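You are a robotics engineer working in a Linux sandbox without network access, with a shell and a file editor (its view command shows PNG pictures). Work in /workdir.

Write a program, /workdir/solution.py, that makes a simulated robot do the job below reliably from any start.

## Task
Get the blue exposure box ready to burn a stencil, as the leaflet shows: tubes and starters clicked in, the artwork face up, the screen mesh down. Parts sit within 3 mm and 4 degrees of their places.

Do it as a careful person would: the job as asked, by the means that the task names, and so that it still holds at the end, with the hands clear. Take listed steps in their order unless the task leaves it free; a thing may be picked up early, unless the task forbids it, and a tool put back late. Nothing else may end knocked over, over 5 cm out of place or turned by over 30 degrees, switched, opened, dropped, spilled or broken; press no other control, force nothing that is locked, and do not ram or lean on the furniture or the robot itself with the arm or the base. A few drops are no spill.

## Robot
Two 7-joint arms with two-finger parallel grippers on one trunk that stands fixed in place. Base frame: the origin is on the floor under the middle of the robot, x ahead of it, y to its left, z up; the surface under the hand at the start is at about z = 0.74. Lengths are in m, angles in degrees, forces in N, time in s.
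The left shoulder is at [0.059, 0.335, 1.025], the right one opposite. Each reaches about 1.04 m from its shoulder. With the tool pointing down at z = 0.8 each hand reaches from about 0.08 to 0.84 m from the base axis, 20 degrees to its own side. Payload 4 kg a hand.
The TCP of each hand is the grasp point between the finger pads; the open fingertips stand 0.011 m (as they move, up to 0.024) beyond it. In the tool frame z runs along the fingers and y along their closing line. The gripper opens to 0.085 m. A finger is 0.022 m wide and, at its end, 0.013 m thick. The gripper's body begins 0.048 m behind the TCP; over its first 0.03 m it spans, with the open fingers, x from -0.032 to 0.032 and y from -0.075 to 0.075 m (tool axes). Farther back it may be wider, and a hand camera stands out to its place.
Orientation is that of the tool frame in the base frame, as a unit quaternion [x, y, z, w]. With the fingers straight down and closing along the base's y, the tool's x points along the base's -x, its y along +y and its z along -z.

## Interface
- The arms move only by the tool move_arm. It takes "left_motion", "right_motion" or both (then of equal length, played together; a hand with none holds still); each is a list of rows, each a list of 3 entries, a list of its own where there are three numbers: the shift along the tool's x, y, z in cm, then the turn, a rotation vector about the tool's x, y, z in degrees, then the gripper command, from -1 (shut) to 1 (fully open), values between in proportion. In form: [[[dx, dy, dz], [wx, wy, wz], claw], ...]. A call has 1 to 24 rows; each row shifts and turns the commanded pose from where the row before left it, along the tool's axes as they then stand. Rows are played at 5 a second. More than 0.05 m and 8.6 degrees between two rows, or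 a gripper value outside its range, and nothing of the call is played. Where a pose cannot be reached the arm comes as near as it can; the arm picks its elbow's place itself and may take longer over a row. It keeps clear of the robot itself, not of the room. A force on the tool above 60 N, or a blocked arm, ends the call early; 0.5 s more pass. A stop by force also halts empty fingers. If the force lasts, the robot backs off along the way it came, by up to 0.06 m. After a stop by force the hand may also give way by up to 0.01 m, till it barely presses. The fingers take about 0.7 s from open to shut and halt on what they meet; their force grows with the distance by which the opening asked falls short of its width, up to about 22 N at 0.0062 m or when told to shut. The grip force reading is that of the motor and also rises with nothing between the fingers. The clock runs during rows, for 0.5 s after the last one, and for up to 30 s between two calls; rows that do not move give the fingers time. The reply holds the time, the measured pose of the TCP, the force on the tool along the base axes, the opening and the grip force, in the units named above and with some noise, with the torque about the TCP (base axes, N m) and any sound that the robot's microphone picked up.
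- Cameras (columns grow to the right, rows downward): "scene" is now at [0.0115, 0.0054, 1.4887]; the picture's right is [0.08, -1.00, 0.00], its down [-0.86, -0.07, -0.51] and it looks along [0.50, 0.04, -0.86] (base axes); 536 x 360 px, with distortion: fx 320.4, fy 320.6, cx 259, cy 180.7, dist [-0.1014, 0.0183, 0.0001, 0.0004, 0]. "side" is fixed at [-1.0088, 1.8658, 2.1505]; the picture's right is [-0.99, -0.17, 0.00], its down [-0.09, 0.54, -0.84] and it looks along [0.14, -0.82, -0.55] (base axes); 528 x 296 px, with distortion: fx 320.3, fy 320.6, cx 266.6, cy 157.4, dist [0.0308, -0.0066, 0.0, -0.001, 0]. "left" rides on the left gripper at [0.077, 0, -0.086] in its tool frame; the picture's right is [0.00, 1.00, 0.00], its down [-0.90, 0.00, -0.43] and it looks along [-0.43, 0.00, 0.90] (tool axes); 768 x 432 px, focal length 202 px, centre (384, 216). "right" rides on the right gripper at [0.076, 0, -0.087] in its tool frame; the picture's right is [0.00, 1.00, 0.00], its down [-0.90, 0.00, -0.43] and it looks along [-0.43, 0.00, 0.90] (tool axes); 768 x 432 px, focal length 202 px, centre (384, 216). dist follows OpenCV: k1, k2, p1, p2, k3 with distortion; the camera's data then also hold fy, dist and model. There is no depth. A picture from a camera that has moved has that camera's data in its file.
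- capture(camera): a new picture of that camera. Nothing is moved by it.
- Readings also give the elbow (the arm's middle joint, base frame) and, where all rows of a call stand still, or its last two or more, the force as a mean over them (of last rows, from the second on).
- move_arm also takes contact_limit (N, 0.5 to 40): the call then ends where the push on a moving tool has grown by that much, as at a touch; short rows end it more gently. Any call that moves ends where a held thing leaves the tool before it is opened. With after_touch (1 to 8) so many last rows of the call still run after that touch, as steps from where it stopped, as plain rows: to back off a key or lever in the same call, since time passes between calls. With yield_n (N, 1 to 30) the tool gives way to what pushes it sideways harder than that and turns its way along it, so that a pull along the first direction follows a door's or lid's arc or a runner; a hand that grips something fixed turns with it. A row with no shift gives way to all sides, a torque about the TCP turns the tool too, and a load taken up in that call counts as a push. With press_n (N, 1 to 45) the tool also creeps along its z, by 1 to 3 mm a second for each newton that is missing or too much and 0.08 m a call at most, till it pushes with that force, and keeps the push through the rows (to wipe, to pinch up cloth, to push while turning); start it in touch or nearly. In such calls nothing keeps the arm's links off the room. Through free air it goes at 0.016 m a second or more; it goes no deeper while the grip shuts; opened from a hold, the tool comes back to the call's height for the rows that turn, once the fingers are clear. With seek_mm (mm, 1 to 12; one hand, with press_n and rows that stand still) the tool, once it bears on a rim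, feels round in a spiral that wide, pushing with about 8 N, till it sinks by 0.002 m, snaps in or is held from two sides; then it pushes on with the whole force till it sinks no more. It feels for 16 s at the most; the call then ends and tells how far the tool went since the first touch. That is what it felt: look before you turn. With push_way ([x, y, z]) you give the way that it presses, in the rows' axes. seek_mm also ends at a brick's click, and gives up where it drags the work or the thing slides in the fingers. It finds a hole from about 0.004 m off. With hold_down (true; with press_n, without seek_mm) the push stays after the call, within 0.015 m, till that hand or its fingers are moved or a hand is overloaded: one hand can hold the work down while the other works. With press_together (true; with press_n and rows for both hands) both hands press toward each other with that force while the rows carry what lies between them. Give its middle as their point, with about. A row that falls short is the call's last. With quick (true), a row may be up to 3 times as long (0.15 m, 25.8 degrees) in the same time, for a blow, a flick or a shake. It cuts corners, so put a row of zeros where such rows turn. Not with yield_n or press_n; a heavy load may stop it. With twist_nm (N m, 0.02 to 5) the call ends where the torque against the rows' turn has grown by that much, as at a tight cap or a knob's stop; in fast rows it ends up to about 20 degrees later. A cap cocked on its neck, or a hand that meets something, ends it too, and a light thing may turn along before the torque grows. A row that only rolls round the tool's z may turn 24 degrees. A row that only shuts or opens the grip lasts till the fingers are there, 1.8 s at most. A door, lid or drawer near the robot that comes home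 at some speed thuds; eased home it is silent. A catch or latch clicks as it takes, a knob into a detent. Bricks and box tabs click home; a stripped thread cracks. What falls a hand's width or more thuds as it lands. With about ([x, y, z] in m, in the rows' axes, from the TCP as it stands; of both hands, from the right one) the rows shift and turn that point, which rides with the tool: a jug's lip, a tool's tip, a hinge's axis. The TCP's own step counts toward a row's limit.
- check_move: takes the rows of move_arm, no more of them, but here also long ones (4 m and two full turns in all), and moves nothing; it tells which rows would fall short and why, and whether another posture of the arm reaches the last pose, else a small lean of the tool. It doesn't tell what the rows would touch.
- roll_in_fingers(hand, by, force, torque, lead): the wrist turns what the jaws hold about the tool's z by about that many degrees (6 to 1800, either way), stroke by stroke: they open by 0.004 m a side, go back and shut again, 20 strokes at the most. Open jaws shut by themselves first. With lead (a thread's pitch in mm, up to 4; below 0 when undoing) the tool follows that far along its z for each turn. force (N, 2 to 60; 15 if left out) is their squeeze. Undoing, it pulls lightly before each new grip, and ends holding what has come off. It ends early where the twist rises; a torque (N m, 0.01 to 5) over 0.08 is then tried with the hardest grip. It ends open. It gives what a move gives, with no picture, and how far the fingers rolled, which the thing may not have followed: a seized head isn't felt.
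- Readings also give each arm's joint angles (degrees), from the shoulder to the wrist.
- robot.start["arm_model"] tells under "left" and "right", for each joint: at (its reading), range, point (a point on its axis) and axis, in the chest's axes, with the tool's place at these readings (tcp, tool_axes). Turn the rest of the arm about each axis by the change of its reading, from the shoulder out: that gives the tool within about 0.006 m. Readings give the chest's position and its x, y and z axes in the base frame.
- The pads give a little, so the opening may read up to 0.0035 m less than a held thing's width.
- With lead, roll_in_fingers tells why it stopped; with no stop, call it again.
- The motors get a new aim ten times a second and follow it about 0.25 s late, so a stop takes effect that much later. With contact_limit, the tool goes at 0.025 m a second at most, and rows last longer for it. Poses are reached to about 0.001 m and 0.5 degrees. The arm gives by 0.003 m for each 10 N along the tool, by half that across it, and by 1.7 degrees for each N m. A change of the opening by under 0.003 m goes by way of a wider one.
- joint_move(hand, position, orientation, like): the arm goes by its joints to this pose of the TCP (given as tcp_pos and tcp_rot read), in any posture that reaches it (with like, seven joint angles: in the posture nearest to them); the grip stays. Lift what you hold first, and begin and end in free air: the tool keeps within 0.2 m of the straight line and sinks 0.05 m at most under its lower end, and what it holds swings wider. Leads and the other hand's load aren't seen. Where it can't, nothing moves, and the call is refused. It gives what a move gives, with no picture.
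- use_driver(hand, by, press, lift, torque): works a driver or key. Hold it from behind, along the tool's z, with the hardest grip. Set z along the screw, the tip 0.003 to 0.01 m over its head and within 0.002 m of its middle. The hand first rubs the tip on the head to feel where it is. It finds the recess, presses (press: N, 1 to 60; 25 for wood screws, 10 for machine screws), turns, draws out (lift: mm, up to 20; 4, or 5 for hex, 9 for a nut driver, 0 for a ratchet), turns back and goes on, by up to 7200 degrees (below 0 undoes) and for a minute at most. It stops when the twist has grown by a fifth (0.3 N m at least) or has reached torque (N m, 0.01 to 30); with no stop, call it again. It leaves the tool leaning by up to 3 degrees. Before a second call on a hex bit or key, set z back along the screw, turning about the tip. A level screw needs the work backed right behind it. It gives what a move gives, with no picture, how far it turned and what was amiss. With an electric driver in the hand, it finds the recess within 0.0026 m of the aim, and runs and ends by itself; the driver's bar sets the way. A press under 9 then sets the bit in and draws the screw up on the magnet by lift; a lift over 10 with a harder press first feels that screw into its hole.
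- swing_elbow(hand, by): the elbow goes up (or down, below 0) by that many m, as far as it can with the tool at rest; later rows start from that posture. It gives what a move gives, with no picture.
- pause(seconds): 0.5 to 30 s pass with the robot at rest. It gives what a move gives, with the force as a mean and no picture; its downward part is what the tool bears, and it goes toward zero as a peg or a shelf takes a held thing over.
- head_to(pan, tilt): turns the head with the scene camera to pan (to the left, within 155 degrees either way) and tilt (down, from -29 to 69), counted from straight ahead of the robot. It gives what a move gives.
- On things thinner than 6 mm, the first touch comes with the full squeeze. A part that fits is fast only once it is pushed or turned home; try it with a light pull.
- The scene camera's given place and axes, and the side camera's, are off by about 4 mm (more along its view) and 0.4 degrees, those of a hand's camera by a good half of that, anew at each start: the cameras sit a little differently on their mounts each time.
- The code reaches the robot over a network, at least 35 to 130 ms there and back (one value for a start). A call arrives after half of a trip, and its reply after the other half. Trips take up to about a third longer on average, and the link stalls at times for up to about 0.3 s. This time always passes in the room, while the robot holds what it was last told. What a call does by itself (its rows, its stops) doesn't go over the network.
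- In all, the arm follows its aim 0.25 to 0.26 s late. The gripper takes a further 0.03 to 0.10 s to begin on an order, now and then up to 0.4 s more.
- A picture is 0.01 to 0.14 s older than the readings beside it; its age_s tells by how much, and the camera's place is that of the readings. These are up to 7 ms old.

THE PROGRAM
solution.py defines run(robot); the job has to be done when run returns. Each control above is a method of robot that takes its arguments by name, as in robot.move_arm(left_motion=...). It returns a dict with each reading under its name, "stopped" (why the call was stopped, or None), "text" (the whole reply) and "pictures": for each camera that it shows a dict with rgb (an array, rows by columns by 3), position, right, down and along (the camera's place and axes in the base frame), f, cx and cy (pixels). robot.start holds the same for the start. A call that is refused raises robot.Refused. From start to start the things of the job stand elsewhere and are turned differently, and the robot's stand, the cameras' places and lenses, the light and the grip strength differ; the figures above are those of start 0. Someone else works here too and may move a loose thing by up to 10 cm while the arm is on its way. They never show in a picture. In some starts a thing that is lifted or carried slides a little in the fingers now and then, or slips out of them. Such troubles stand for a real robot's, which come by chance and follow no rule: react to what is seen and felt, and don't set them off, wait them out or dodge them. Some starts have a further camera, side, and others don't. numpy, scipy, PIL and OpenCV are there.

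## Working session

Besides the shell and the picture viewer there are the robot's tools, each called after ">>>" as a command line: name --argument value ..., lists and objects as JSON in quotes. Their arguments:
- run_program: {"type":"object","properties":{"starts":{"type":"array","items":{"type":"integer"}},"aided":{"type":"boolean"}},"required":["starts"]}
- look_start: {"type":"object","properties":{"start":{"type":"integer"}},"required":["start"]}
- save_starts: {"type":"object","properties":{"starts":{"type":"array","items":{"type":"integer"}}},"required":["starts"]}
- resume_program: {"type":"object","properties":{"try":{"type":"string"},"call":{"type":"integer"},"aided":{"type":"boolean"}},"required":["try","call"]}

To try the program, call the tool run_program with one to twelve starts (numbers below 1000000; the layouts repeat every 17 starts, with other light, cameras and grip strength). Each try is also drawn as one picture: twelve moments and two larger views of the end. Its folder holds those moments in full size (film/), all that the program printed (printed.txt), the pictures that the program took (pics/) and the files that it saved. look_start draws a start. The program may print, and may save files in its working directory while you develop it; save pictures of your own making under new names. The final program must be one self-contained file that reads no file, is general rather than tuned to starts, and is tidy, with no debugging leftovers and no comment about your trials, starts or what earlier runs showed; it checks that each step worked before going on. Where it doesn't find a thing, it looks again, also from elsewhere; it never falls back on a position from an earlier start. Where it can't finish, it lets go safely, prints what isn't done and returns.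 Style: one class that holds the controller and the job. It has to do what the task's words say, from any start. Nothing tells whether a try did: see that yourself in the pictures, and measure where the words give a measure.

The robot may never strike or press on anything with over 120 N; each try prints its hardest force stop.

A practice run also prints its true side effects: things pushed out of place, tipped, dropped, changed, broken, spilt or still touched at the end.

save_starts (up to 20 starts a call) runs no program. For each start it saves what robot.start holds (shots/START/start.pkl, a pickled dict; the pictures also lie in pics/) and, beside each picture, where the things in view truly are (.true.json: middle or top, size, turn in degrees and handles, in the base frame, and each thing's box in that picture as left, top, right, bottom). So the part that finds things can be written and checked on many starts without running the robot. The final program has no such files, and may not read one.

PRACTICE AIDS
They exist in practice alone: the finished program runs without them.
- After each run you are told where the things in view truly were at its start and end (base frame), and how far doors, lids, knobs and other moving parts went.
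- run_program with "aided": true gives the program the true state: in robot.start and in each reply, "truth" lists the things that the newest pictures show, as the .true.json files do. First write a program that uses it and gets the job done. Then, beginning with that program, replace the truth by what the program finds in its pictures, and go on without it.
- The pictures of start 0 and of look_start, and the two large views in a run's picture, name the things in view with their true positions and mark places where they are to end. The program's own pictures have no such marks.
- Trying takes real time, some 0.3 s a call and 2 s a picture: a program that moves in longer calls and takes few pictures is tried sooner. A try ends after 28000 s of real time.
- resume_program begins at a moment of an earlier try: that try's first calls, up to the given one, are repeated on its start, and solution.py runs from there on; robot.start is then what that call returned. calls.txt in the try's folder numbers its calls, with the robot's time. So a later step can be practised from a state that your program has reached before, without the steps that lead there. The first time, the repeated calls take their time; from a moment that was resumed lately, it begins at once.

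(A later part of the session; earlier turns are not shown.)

>>> run_program --starts '[98,99,100,101,102,103]' --aided true

```text
start 98: the program crashed; ended at 11 s after 6 calls; force stops 0; side effects: none; picture: runs/031_start98/film.png
truly, at the start (base frame, m): exposure box middle [0.571, 0.153, 0.771], turned -4.0 degrees; window deck middle [0.71, 0.451, 0.769], turned 79.0 degrees; artwork plate middle [0.451, 0.405, 0.761], turned -91.0 degrees; coated screen middle [0.707, -0.232, 0.768], turned -15.0 degrees; pressure pad middle [0.544, -0.159, 0.775], turned -92.0 degrees; ring weight middle [0.451, 0.597, 0.75], turned -88.0 degrees; ring weight middle [0.546, 0.588, 0.75], turned -28.0 degrees; lamp tube middle [0.415, -0.021, 0.753], turned -89.0 degrees; lamp tube middle [0.447, -0.269, 0.756], turned 175.0 degrees; lamp starter middle [0.445, -0.378, 0.758], turned 68.0 degrees; lamp starter middle [0.369, -0.152, 0.758], turned 141.0 degrees; lamp board middle [0.577, -0.201, 0.75], turned -92.0 degrees; deck board middle [0.551, 0.403, 0.749], turned -91.0 degrees
truly, at the end (base frame, m): exposure box middle [0.571, 0.153, 0.771], turned -4.0 degrees; window deck middle [0.71, 0.451, 0.769], turned 79.0 degrees; artwork plate middle [0.451, 0.405, 0.761], turned -91.0 degrees; coated screen middle [0.707, -0.232, 0.768], turned -15.0 degrees; pressure pad middle [0.544, -0.159, 0.775], turned -92.0 degrees; ring weight middle [0.451, 0.597, 0.75], turned -88.0 degrees; ring weight middle [0.546, 0.588, 0.75], turned -28.0 degrees; lamp tube middle [0.415, -0.021, 0.753], turned -89.0 degrees; lamp tube middle [0.447, -0.269, 0.756], turned 175.0 degrees; lamp starter middle [0.445, -0.378, 0.758], turned 68.0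 degrees; lamp starter middle [0.369, -0.152, 0.758], turned 141.0 degrees; deck board middle [0.551, 0.403, 0.749], turned -91.0 degrees; lamp board middle [0.577, -0.201, 0.75], turned -92.0 degrees
Traceback (most recent call last):
  File "solution.py", line 1776, in run
    try: DEVMAIN(job)
         ~~~~~~~^^^^^
  File "solution.py", line 1813, in DEVMAIN
    try: job.run()
         ~~~~~~~^^
  File "solution.py", line 1710, in run
    self.attempt(self.prepare)
    ~~~~~~~~~~~~^^^^^^^^^^^^^^
  File "solution.py", line 1698, in attempt
    step(*arguments)
    ~~~~^^^^^^^^^^^^
  File "solution.py", line 1681, in prepare
    self.unwind()
    ~~~~~~~~~~~^^
  File "solution.py", line 1030, in unwind
    log('joint_move', self.joints().round())  #DEV
    ~~~^^^^^^^^^^^^^^^^^^^^^^^^^^^^^^^^^^^^^
  File "solution.py", line 1734, in log
    def log(*a): print('%3d' % _S.calls, *a, file=_F, flush=True)
                 ~~~~~^^^^^^^^^^^^^^^^^^^^^^^^^^^^^^^^^^^^^^^^^^^
TypeError: print() got an unexpected keyword argument 'file'

During handling of the above exception, another exception occurred:

Traceback (most recent call last):
  File "solution.py", line 1777, in run
    except Exception: log(traceback.format_exc()); print('CRASH')
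                      ~~~^^^^^^^^^^^^^^^^^^^^^^^^
  File "solution.py", line 1734, in log
    def log(*a): print('%3d' % _S.calls, *a, file=_F, flush=True)
                 ~~~~~^^^^^^^^^^^^^^^^^^^^^^^^^^^^^^^^^^^^^^^^^^^
TypeError: print() got an unexpected keyword argument 'file'

start 99: the program crashed; ended at 10 s after 6 calls; force stops 0; side effects: none; picture: runs/031_start99/film.png
truly, at the start (base frame, m): exposure box middle [0.642, 0.021, 0.771], turned 171.0 degrees; window deck middle [0.626, 0.245, 0.773], turned 10.0 degrees; artwork plate middle [0.464, 0.288, 0.761], turned -81.0 degrees; coated screen middle [0.604, -0.445, 0.76], turned -79.0 degrees; pressure pad middle [0.576, -0.169, 0.775], turned -74.0 degrees; ring weight middle [0.502, 0.417, 0.758], turned 82.0 degrees; ring weight middle [0.382, 0.329, 0.757], turned -51.0 degrees; lamp tube middle [0.398, -0.034, 0.748], turned -114.0 degrees; lamp tube middle [0.528, -0.283, 0.756], turned -2.0 degrees; lamp starter middle [0.4, -0.423, 0.766], turned 156.0 degrees; lamp starter middle [0.471, -0.115, 0.758], turned 130.0 degrees; deck board middle [0.563, 0.303, 0.749], turned -81.0 degrees; lamp board middle [0.561, -0.306, 0.75], turned -88.0 degrees
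truly, at the end (base frame, m): exposure box middle [0.642, 0.021, 0.771], turned 171.0 degrees; window deck middle [0.626, 0.245, 0.773], turned 10.0 degrees; artwork plate middle [0.464, 0.288, 0.761], turned -81.0 degrees; coated screen middle [0.604, -0.445, 0.76], turned -79.0 degrees; pressure pad middle [0.576, -0.169, 0.775], turned -74.0 degrees; ring weight middle [0.502, 0.417, 0.758], turned 82.0 degrees; ring weight middle [0.382, 0.329, 0.757], turned -51.0 degrees; lamp tube middle [0.398, -0.034, 0.748], turned -114.0 degrees; lamp tube middle [0.528, -0.283, 0.756], turned -2.0 degrees; lamp starter middle [0.4, -0.423, 0.766], turned 156.0 degrees; lamp starter middle [0.471, -0.115, 0.758], turned 130.0 degrees; deck board middle [0.563, 0.303, 0.749], turned -81.0 degrees; lamp board middle [0.561, -0.306, 0.75], turned -88.0 degrees
Traceback (most recent call last):
  File "solution.py", line 1776, in run
    try: DEVMAIN(job)
         ~~~~~~~^^^^^
  File "solution.py", line 1813, in DEVMAIN
    try: job.run()
         ~~~~~~~^^
  File "solution.py", line 1710, in run
    self.attempt(self.prepare)
    ~~~~~~~~~~~~^^^^^^^^^^^^^^
  File "solution.py", line 1698, in attempt
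    step(*arguments)
    ~~~~^^^^^^^^^^^^
  File "solution.py", line 1681, in prepare
    self.unwind()
    ~~~~~~~~~~~^^
  File "solution.py", line 1030, in unwind
    log('joint_move', self.joints().round())  #DEV
    ~~~^^^^^^^^^^^^^^^^^^^^^^^^^^^^^^^^^^^^^
  File "solution.py", line 1734, in log
    def log(*a): print('%3d' % _S.calls, *a, file=_F, flush=True)
                 ~~~~~^^^^^^^^^^^^^^^^^^^^^^^^^^^^^^^^^^^^^^^^^^^
TypeError: print() got an unexpected keyword argument 'file'

During handling of the above exception, another exception occurred:

Traceback (most recent call last):
  File "solution.py", line 1777, in run
    except Exception: log(traceback.format_exc()); print('CRASH')
                      ~~~^^^^^^^^^^^^^^^^^^^^^^^^
  File "solution.py", line 1734, in log
    def log(*a): print('%3d' % _S.calls, *a, file=_F, flush=True)
                 ~~~~~^^^^^^^^^^^^^^^^^^^^^^^^^^^^^^^^^^^^^^^^^^^
TypeError: print() got an unexpected keyword argument 'file'

start 100: the program crashed; ended at 3 s after 3 calls; force stops 0; side effects: none; picture: runs/031_start100/film.png
truly, at the start (base frame, m): exposure box middle [0.548, 0.15, 0.771], turned 12.0 degrees; window deck middle [0.757, 0.458, 0.773], turned 71.0 degrees; artwork plate middle [0.525, 0.402, 0.761], turned -90.0 degrees; coated screen middle [0.741, -0.254, 0.768], turned 179.0 degrees; pressure pad middle [0.625, -0.414, 0.772], turned 50.0 degrees; ring weight middle [0.48, 0.602, 0.75], turned 162.0 degrees; ring weight middle [0.589, 0.311, 0.758], turned -175.0 degrees; lamp tube middle [0.475, -0.183, 0.76], turned -95.0 degrees; lamp tube middle [0.596, -0.049, 0.748], turned -176.0 degrees; lamp starter middle [0.592, 0.014, 0.758], turned 56.0 degrees; lamp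 starter middle [0.416, -0.293, 0.758], turned -49.0 degrees; lamp board middle [0.624, -0.236, 0.75], turned -95.0 degrees
truly, at the end (base frame, m): exposure box middle [0.548, 0.15, 0.771], turned 12.0 degrees; window deck middle [0.757, 0.458, 0.773], turned 71.0 degrees; artwork plate middle [0.525, 0.402, 0.761], turned -90.0 degrees; coated screen middle [0.741, -0.254, 0.768], turned 179.0 degrees; pressure pad middle [0.625, -0.414, 0.772], turned 50.0 degrees; ring weight middle [0.48, 0.602, 0.75], turned 162.0 degrees; ring weight middle [0.589, 0.311, 0.758], turned -175.0 degrees; lamp tube middle [0.475, -0.183, 0.76], turned -95.0 degrees; lamp tube middle [0.596, -0.049, 0.748], turned -176.0 degrees; lamp starter middle [0.592, 0.014, 0.758], turned 56.0 degrees; lamp starter middle [0.416, -0.293, 0.758], turned -49.0 degrees; lamp board middle [0.624, -0.236, 0.75], turned -95.0 degrees
Traceback (most recent call last):
  File "solution.py", line 1776, in run
    try: DEVMAIN(job)
         ~~~~~~~^^^^^
  File "solution.py", line 1813, in DEVMAIN
    try: job.run()
         ~~~~~~~^^
  File "solution.py", line 1710, in run
    self.attempt(self.prepare)
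    ~~~~~~~~~~~~^^^^^^^^^^^^^^
  File "solution.py", line 1698, in attempt
    step(*arguments)
    ~~~~^^^^^^^^^^^^
  File "solution.py", line 1681, in prepare
    self.unwind()
    ~~~~~~~~~~~^^
  File "solution.py", line 1030, in unwind
    log('joint_move', self.joints().round())  #DEV
    ~~~^^^^^^^^^^^^^^^^^^^^^^^^^^^^^^^^^^^^^
  File "solution.py", line 1734, in log
    def log(*a): print('%3d' % _S.calls, *a, file=_F, flush=True)
                 ~~~~~^^^^^^^^^^^^^^^^^^^^^^^^^^^^^^^^^^^^^^^^^^^
TypeError: print() got an unexpected keyword argument 'file'

During handling of the above exception, another exception occurred:

Traceback (most recent call last):
  File "solution.py", line 1777, in run
    except Exception: log(traceback.format_exc()); print('CRASH')
                      ~~~^^^^^^^^^^^^^^^^^^^^^^^^
  File "solution.py", line 1734, in log
    def log(*a): print('%3d' % _S.calls, *a, file=_F, flush=True)
                 ~~~~~^^^^^^^^^^^^^^^^^^^^^^^^^^^^^^^^^^^^^^^^^^^
TypeError: print() got an unexpected keyword argument 'file'

start 101: the program crashed; ended at 11 s after 7 calls; force stops 0; side effects: none; picture: runs/031_start101/film.png
truly, at the start (base frame, m): exposure box middle [0.688, 0.025, 0.771], turned -107.0 degrees; window deck middle [0.679, 0.406, 0.773], turned 69.0 degrees; artwork plate middle [0.494, 0.373, 0.761], turned -92.0 degrees; coated screen middle [0.774, -0.361, 0.768], turned -37.0 degrees; pressure pad middle [0.54, -0.418, 0.774], turned 18.0 degrees; ring weight middle [0.431, 0.444, 0.758], turned -165.0 degrees; ring weight middle [0.569, 0.205, 0.75], turned -94.0 degrees; lamp tube middle [0.477, -0.226, 0.76], turned -97.0 degrees; lamp tube middle [0.559, -0.218, 0.756], turned -96.0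 degrees; lamp starter middle [0.498, -0.322, 0.766], turned -100.0 degrees; lamp starter middle [0.469, -0.072, 0.758], turned 113.0 degrees; lamp board middle [0.625, -0.284, 0.75], turned -97.0 degrees; deck board middle [0.594, 0.369, 0.749], turned -92.0 degrees
truly, at the end (base frame, m): exposure box middle [0.688, 0.025, 0.771], turned -107.0 degrees; window deck middle [0.679, 0.406, 0.773], turned 69.0 degrees; artwork plate middle [0.494, 0.373, 0.761], turned -92.0 degrees; coated screen middle [0.774, -0.361, 0.768], turned -37.0 degrees; pressure pad middle [0.54, -0.418, 0.774], turned 18.0 degrees; ring weight middle [0.431, 0.444, 0.758], turned -165.0 degrees; ring weight middle [0.569, 0.205, 0.75], turned -94.0 degrees; lamp tube middle [0.477, -0.226, 0.76], turned -97.0 degrees; lamp tube middle [0.559, -0.218, 0.756], turned -96.0 degrees; lamp starter middle [0.498, -0.322, 0.766], turned -100.0 degrees; lamp starter middle [0.469, -0.072, 0.758], turned 113.0 degrees; lamp board middle [0.625, -0.284, 0.75], turned -97.0 degrees; deck board middle [0.594, 0.369, 0.749], turned -92.0 degrees
Traceback (most recent call last):
  File "solution.py", line 1776, in run
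    try: DEVMAIN(job)
         ~~~~~~~^^^^^
  File "solution.py", line 1813, in DEVMAIN
    try: job.run()
         ~~~~~~~^^
  File "solution.py", line 1710, in run
    self.attempt(self.prepare)
    ~~~~~~~~~~~~^^^^^^^^^^^^^^
  File "solution.py", line 1698, in attempt
    step(*arguments)
    ~~~~^^^^^^^^^^^^
  File "solution.py", line 1681, in prepare
    self.unwind()
    ~~~~~~~~~~~^^
  File "solution.py", line 1030, in unwind
    log('joint_move', self.joints().round())  #DEV
    ~~~^^^^^^^^^^^^^^^^^^^^^^^^^^^^^^^^^^^^^
  File "solution.py", line 1734, in log
    def log(*a): print('%3d' % _S.calls, *a, file=_F, flush=True)
                 ~~~~~^^^^^^^^^^^^^^^^^^^^^^^^^^^^^^^^^^^^^^^^^^^
TypeError: print() got an unexpected keyword argument 'file'

During handling of the above exception, another exception occurred:

Traceback (most recent call last):
  File "solution.py", line 1777, in run
    except Exception: log(traceback.format_exc()); print('CRASH')
                      ~~~^^^^^^^^^^^^^^^^^^^^^^^^
  File "solution.py", line 1734, in log
    def log(*a): print('%3d' % _S.calls, *a, file=_F, flush=True)
                 ~~~~~^^^^^^^^^^^^^^^^^^^^^^^^^^^^^^^^^^^^^^^^^^^
TypeError: print() got an unexpected keyword argument 'file'

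start 102: the program crashed; ended at 3 s after 2 calls; force stops 0; side effects: none; picture: runs/031_start102/film.png
truly, at the start (base frame, m): exposure box middle [0.469, 0.058, 0.771], turned 92.0 degrees; window deck middle [0.65, 0.48, 0.773], turned -120.0 degrees; artwork plate middle [0.462, 0.41, 0.761], turned -90.0 degrees; coated screen middle [0.656, -0.209, 0.768], turned -91.0 degrees; pressure pad middle [0.698, 0.046, 0.767], turned 90.0 degrees; ring weight middle [0.411, 0.533, 0.758], turned 10.0 degrees; ring weight middle [0.693, 0.186, 0.75], turned 7.0 degrees; lamp tube middle [0.406, -0.166, 0.76], turned -91.0 degrees; lamp tube middle [0.56, -0.345, 0.755], turned 97.0 degrees; lamp starter middle [0.467, -0.432, 0.758], turned 155.0 degrees; lamp starter middle [0.473, -0.368, 0.758], turned 23.0 degrees; lamp board middle [0.559, -0.208, 0.75], turned -91.0 degrees; deck board middle [0.562, 0.41, 0.749], turned -90.0 degrees
truly, at the end (base frame, m): exposure box middle [0.469, 0.058, 0.771], turned 92.0 degrees; window deck middle [0.65, 0.48, 0.773], turned -120.0 degrees; artwork plate middle [0.462, 0.41, 0.761], turned -90.0 degrees; coated screen middle [0.656, -0.209, 0.768], turned -91.0 degrees; pressure pad middle [0.698, 0.046, 0.767], turned 90.0 degrees; ring weight middle [0.411, 0.533, 0.758], turned 10.0 degrees; ring weight middle [0.693, 0.186, 0.75], turned 7.0 degrees; lamp tube middle [0.406, -0.166, 0.76], turned -91.0 degrees; lamp tube middle [0.56, -0.345, 0.755], turned 97.0 degrees; lamp starter middle [0.467, -0.432, 0.758], turned 155.0 degrees; lamp starter middle [0.473, -0.368, 0.758], turned 23.0 degrees; lamp board middle [0.559, -0.208, 0.75], turned -91.0 degrees; deck board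 middle [0.562, 0.41, 0.749], turned -90.0 degrees
Traceback (most recent call last):
  File "solution.py", line 1776, in run
    try: DEVMAIN(job)
         ~~~~~~~^^^^^
  File "solution.py", line 1813, in DEVMAIN
    try: job.run()
         ~~~~~~~^^
  File "solution.py", line 1710, in run
    self.attempt(self.prepare)
    ~~~~~~~~~~~~^^^^^^^^^^^^^^
  File "solution.py", line 1698, in attempt
    step(*arguments)
    ~~~~^^^^^^^^^^^^
  File "solution.py", line 1681, in prepare
    self.unwind()
    ~~~~~~~~~~~^^
  File "solution.py", line 1025, in unwind
    if not self.elbow_up():
           ~~~~~~~~~~~~~^^
  File "solution.py", line 1020, in elbow_up
    if abs(before[2]) > 36: log('   swing', before.astype(int), self.joints().round().astype(int))  #DEV
                            ~~~^^^^^^^^^^^^^^^^^^^^^^^^^^^^^^^^^^^^^^^^^^^^^^^^^^^^^^^^^^^^^^^^^^^
  File "solution.py", line 1734, in log
    def log(*a): print('%3d' % _S.calls, *a, file=_F, flush=True)
                 ~~~~~^^^^^^^^^^^^^^^^^^^^^^^^^^^^^^^^^^^^^^^^^^^
TypeError: print() got an unexpected keyword argument 'file'

During handling of the above exception, another exception occurred:

Traceback (most recent call last):
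  File "solution.py", line 1777, in run
    except Exception: log(traceback.format_exc()); print('CRASH')
                      ~~~^^^^^^^^^^^^^^^^^^^^^^^^
  File "solution.py", line 1734, in log
    def log(*a): print('%3d' % _S.calls, *a, file=_F, flush=True)
                 ~~~~~^^^^^^^^^^^^^^^^^^^^^^^^^^^^^^^^^^^^^^^^^^^
TypeError: print() got an unexpected keyword argument 'file'

start 103: the program crashed; ended at 4 s after 3 calls; force stops 0; side effects: none; picture: runs/031_start103/film.png
truly, at the start (base frame, m): exposure box middle [0.506, 0.072, 0.771], turned 165.0 degrees; window deck middle [0.632, 0.376, 0.773], turned 100.0 degrees; artwork plate middle [0.464, 0.387, 0.761], turned -85.0 degrees; coated screen middle [0.65, -0.21, 0.768], turned -87.0 degrees; pressure pad middle [0.516, -0.178, 0.775], turned -87.0 degrees; ring weight middle [0.547, 0.582, 0.75], turned 26.0 degrees; ring weight middle [0.42, 0.249, 0.757], turned -169.0 degrees; lamp tube middle [0.392, -0.315, 0.756], turned 92.0 degrees; lamp tube middle [0.517, -0.384, 0.753], turned 61.0 degrees; lamp starter middle [0.473, -0.276, 0.766], turned 139.0 degrees; lamp starter middle [0.627, -0.337, 0.766], turned -152.0 degrees; lamp board middle [0.553, -0.216, 0.75], turned -87.0 degrees; deck board middle [0.564, 0.395, 0.749], turned -85.0 degrees
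truly, at the end (base frame, m): exposure box middle [0.506, 0.072, 0.771], turned 165.0 degrees; window deck middle [0.632, 0.376, 0.773], turned 100.0 degrees; artwork plate middle [0.464, 0.387, 0.761], turned -85.0 degrees; coated screen middle [0.65, -0.21, 0.768], turned -87.0 degrees; pressure pad middle [0.516, -0.178, 0.775], turned -87.0 degrees; ring weight middle [0.547, 0.582, 0.75], turned 26.0 degrees; ring weight middle [0.42, 0.249, 0.757], turned -169.0 degrees; lamp tube middle [0.392, -0.315, 0.756], turned 92.0 degrees; lamp tube middle [0.517, -0.384, 0.753], turned 61.0 degrees; lamp starter middle [0.473, -0.276, 0.766], turned 139.0 degrees; lamp starter middle [0.627, -0.337, 0.766], turned -152.0 degrees; lamp board middle [0.553, -0.216, 0.75], turned -87.0 degrees; deck board middle [0.564, 0.395, 0.749], turned -85.0 degrees
Traceback (most recent call last):
  File "solution.py", line 1776, in run
    try: DEVMAIN(job)
         ~~~~~~~^^^^^
  File "solution.py", line 1813, in DEVMAIN
    try: job.run()
         ~~~~~~~^^
  File "solution.py", line 1710, in run
    self.attempt(self.prepare)
    ~~~~~~~~~~~~^^^^^^^^^^^^^^
  File "solution.py", line 1698, in attempt
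    step(*arguments)
    ~~~~^^^^^^^^^^^^
  File "solution.py", line 1681, in prepare
    self.unwind()
    ~~~~~~~~~~~^^
  File "solution.py", line 1030, in unwind
    log('joint_move', self.joints().round())  #DEV
    ~~~^^^^^^^^^^^^^^^^^^^^^^^^^^^^^^^^^^^^^
  File "solution.py", line 1734, in log
    def log(*a): print('%3d' % _S.calls, *a, file=_F, flush=True)
                 ~~~~~^^^^^^^^^^^^^^^^^^^^^^^^^^^^^^^^^^^^^^^^^^^
TypeError: print() got an unexpected keyword argument 'file'

During handling of the above exception, another exception occurred:

Traceback (most recent call last):
  File "solution.py", line 1777, in run
    except Exception: log(traceback.format_exc()); print('CRASH')
                      ~~~^^^^^^^^^^^^^^^^^^^^^^^^
  File "solution.py", line 1734, in log
    def log(*a): print('%3d' % _S.calls, *a, file=_F, flush=True)
                 ~~~~~^^^^^^^^^^^^^^^^^^^^^^^^^^^^^^^^^^^^^^^^^^^
TypeError: print() got an unexpected keyword argument 'file'
```

```bash
cd /workdir; cat devtail.py; cat drop.py; cat drop2.py; cat build.py; wc -l src/*.py
```

```text
# ---- DEV
import pickle, time, traceback
np.set_printoptions(precision=2, suppress=True, linewidth=200)
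_F = open('log.txt', 'w'); _T0 = time.time(); _S = SimpleNamespace(n=0, calls=0, truth={}, pic=None, clock=0, elbow=(0, 0), lelbow=(0, 0))
def log(*a): print('%3d' % _S.calls, *a, file=_F, flush=True)
_print = print
def print(*a): _print(*a) if a[0][:3] in ('The', 'Not', 'CRA', 'sta') else None
def S6(s): return '[%.1f %.1f %.1f|%.1f %.1f %.1f]' % (*np.degrees(s[:3]), *(s[3:] * 1000))
NAMES = {'box': 'exposure box', 'deck': 'window deck', 'artwork': 'artwork plate', 'screen': 'coated screen', 'pad': 'pressure pad', 'tube': 'lamp tube', 'starter': 'lamp starter', 'weight': 'ring weight'}
MID = {'box': 31, 'deck': 15.5, 'artwork': 3, 'screen': 10, 'pad': 27.5, 'tube': 0, 'starter': 0, 'weight': 0}
def ERR(shape, T, tool=None):
    ts = _S.truth.get(NAMES[shape.name])
    if not ts: return ''
    c = carry(T, [[0, 0, MID[shape.name] * MM]])[0]
    t = min(ts, key=lambda t: np.linalg.norm(c - t['centre']))
    if tool is not None: return 'true-prior(%.1f %.1f %.1f) tilt %s' % (*(tool[:3, :3].T @ (t['centre'] - c) * 1000), t.get('tilt'))
    return 'e(%.1f %.1f %.1f)' % tuple((c - t['centre']) * 1000)
def keep(job, view):
    ok, png = cv2.imencode('.png', _S.pic['rgb'])
    pickle.dump(dict(pic={**_S.pic, 'rgb': png}, hand=job.hand, read={k: v for k, v in job.reading.items() if k not in ('pictures', 'truth')}, truth=_S.last_truth,
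                     mount=job.mounts.get(job.hand), parts=[(p.shape.name, p.T) for p in job.stack + job.loose], nstack=len(job.stack),
                     held=job.held and (job.held.part.shape.name, job.held.T, job.held.prior)), open('v%03d.pk' % _S.calls, 'wb'))
def dump(job):
    pickle.dump(dict(hand=job.hand, mounts=job.mounts, stack=[(p.shape.name, p.T) for p in job.stack], loose=[(p.shape.name, p.T) for p in job.loose], clutter=job.clutter, rough=job.rough, finds=job.finds, clock=_S.clock), open('s%03d.pk' % _S.calls, 'wb'))
class Proxy:
    def __init__(s, r): s.r = r; s.start = r.start; s.Refused = r.Refused
    def __getattr__(s, name):
        def call(**k):
            _S.calls += 1
            r = HOOK(s.r, name, k) or getattr(s.r, name)(**k)
            if name == 'capture':
                _S.pic = r['pictures'][k['camera']]; _S.last_truth = r.get('truth')
                for t in r.get('truth') or []:
                    if 'size' in t:
                        old = [o for o in _S.truth.get(t['name'], []) if np.linalg.norm(np.subtract(o['centre'], t['centre'])) > 0.015]
                        _S.truth[t['name']] = (old + [t])[-8:]
            else:
                _S.clock = r.get('clock'); _S.elbow = max(_S.elbow, (-r['right_elbow'][1], _S.calls)); _S.lelbow = max(_S.lelbow, (r['left_elbow'][1], _S.calls))
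                notes = [l[:110] for l in r['text'].split('\n') if any(w in l for w in ('heard', 'reach', 'leant', 'stopped', 'went'))]
                if notes and name != 'swing_elbow':
                    h = 'left' if 'left_motion' in k else 'right'
                    log('    >', {a: b for a, b in k.items() if 'motion' not in a and a != 'push_way'}, ' / '.join(notes), 'F', r[h + '_contact_force'], *(['J', np.round(r[h + '_joint angles']).astype(int)] if 'reach' in r['text'] or 'leant' in r['text'] else []))
            return r
        return call
def run(robot):
    job = _S.job = ExposureBoxJob(Proxy(robot))
    try: DEVMAIN(job)
    except Exception: log(traceback.format_exc()); print('CRASH')
    log('END real %.0f s, sim %s' % (time.time() - _T0, _S.clock), 'elbows', _S.elbow, _S.lelbow)
def DEVMAIN(job): job.run()
def HOOK(robot, name, k): pass

# practice only: let each part go once on its way, to exercise the recovery
DROP = dict(tube=0.6, starter=0.6, deck=0.5, artwork=0.5, screen=0.5, pad=0.5, weight=0.6)
_D = SimpleNamespace(at=-1, left=None, rng=None)
def HOOK(robot, name, k):
    job = _S.job
    if _D.rng is None: _D.rng = np.random.default_rng(int(abs(robot.start['left_tcp_pos'][2] * 1e4) + np.sum(robot.start['left_joint angles']) * 10) % 100000)
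    if name != 'move_arm' or not job.held or len(k) > 1: return
    key, rows = next(iter(k.items()))
    if _D.at != len(job.stack):
        _D.at = len(job.stack); _D.left = int(_D.rng.integers(8, 30)) if _D.rng.random() < DROP[job.held.part.shape.name] else None
    if _D.left is None: return
    if _D.left >= len(rows) - 1:
        _D.left = max(0, _D.left - len(rows)); return
    n, _D.left = _D.left, None
    wide = min(1.0, 2 * (job.held.grip.width + 14) / OPEN - 1)
    robot.move_arm(**{key: rows[:n] + [[a, b, wide] for a, b, c in rows[n:n + 3]]})
    log('DROPPED', job.held.part.shape.name)
    robot.pause(seconds=0.5)
    _S.calls += 2
    return robot.move_arm(**{key: [[[0, 0, 0], [0, 0, 0], -1]] * 5})

DROP.update(tube=0.0, starter=1.0)
TRIES = 7
SEATS[:4] = SEATS[2:4] + SEATS[:2]
_install = ExposureBoxJob.advance
class Enough(Exception): pass
def _advance(self, setback):
    if len(self.stack) > 2 or _S.calls > 560: raise Enough()
    _install(self, setback)
ExposureBoxJob.advance = _advance
def DEVMAIN(job):
    try: job.run()
    except Enough: print('starters', len(job.stack) - 1)
import glob,sys
S=''.join(open(f).read() for f in sorted(glob.glob('/workdir/src/*.py')))
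if sys.argv[1]=='final': S=''.join(l for l in S.splitlines(True) if '#DEV' not in l)
else: S+=open('/workdir/devtail.py').read()+''.join(open(f).read() for f in sys.argv[2:])
open('/workdir/solution.py','w').write(S); compile(S,'solution.py','exec'); print(len(S.splitlines()),'lines')
  258 src/a_shapes.py
  429 src/b_vision.py
  228 src/c_hand.py
  812 src/d_job.py
 1727 total
```

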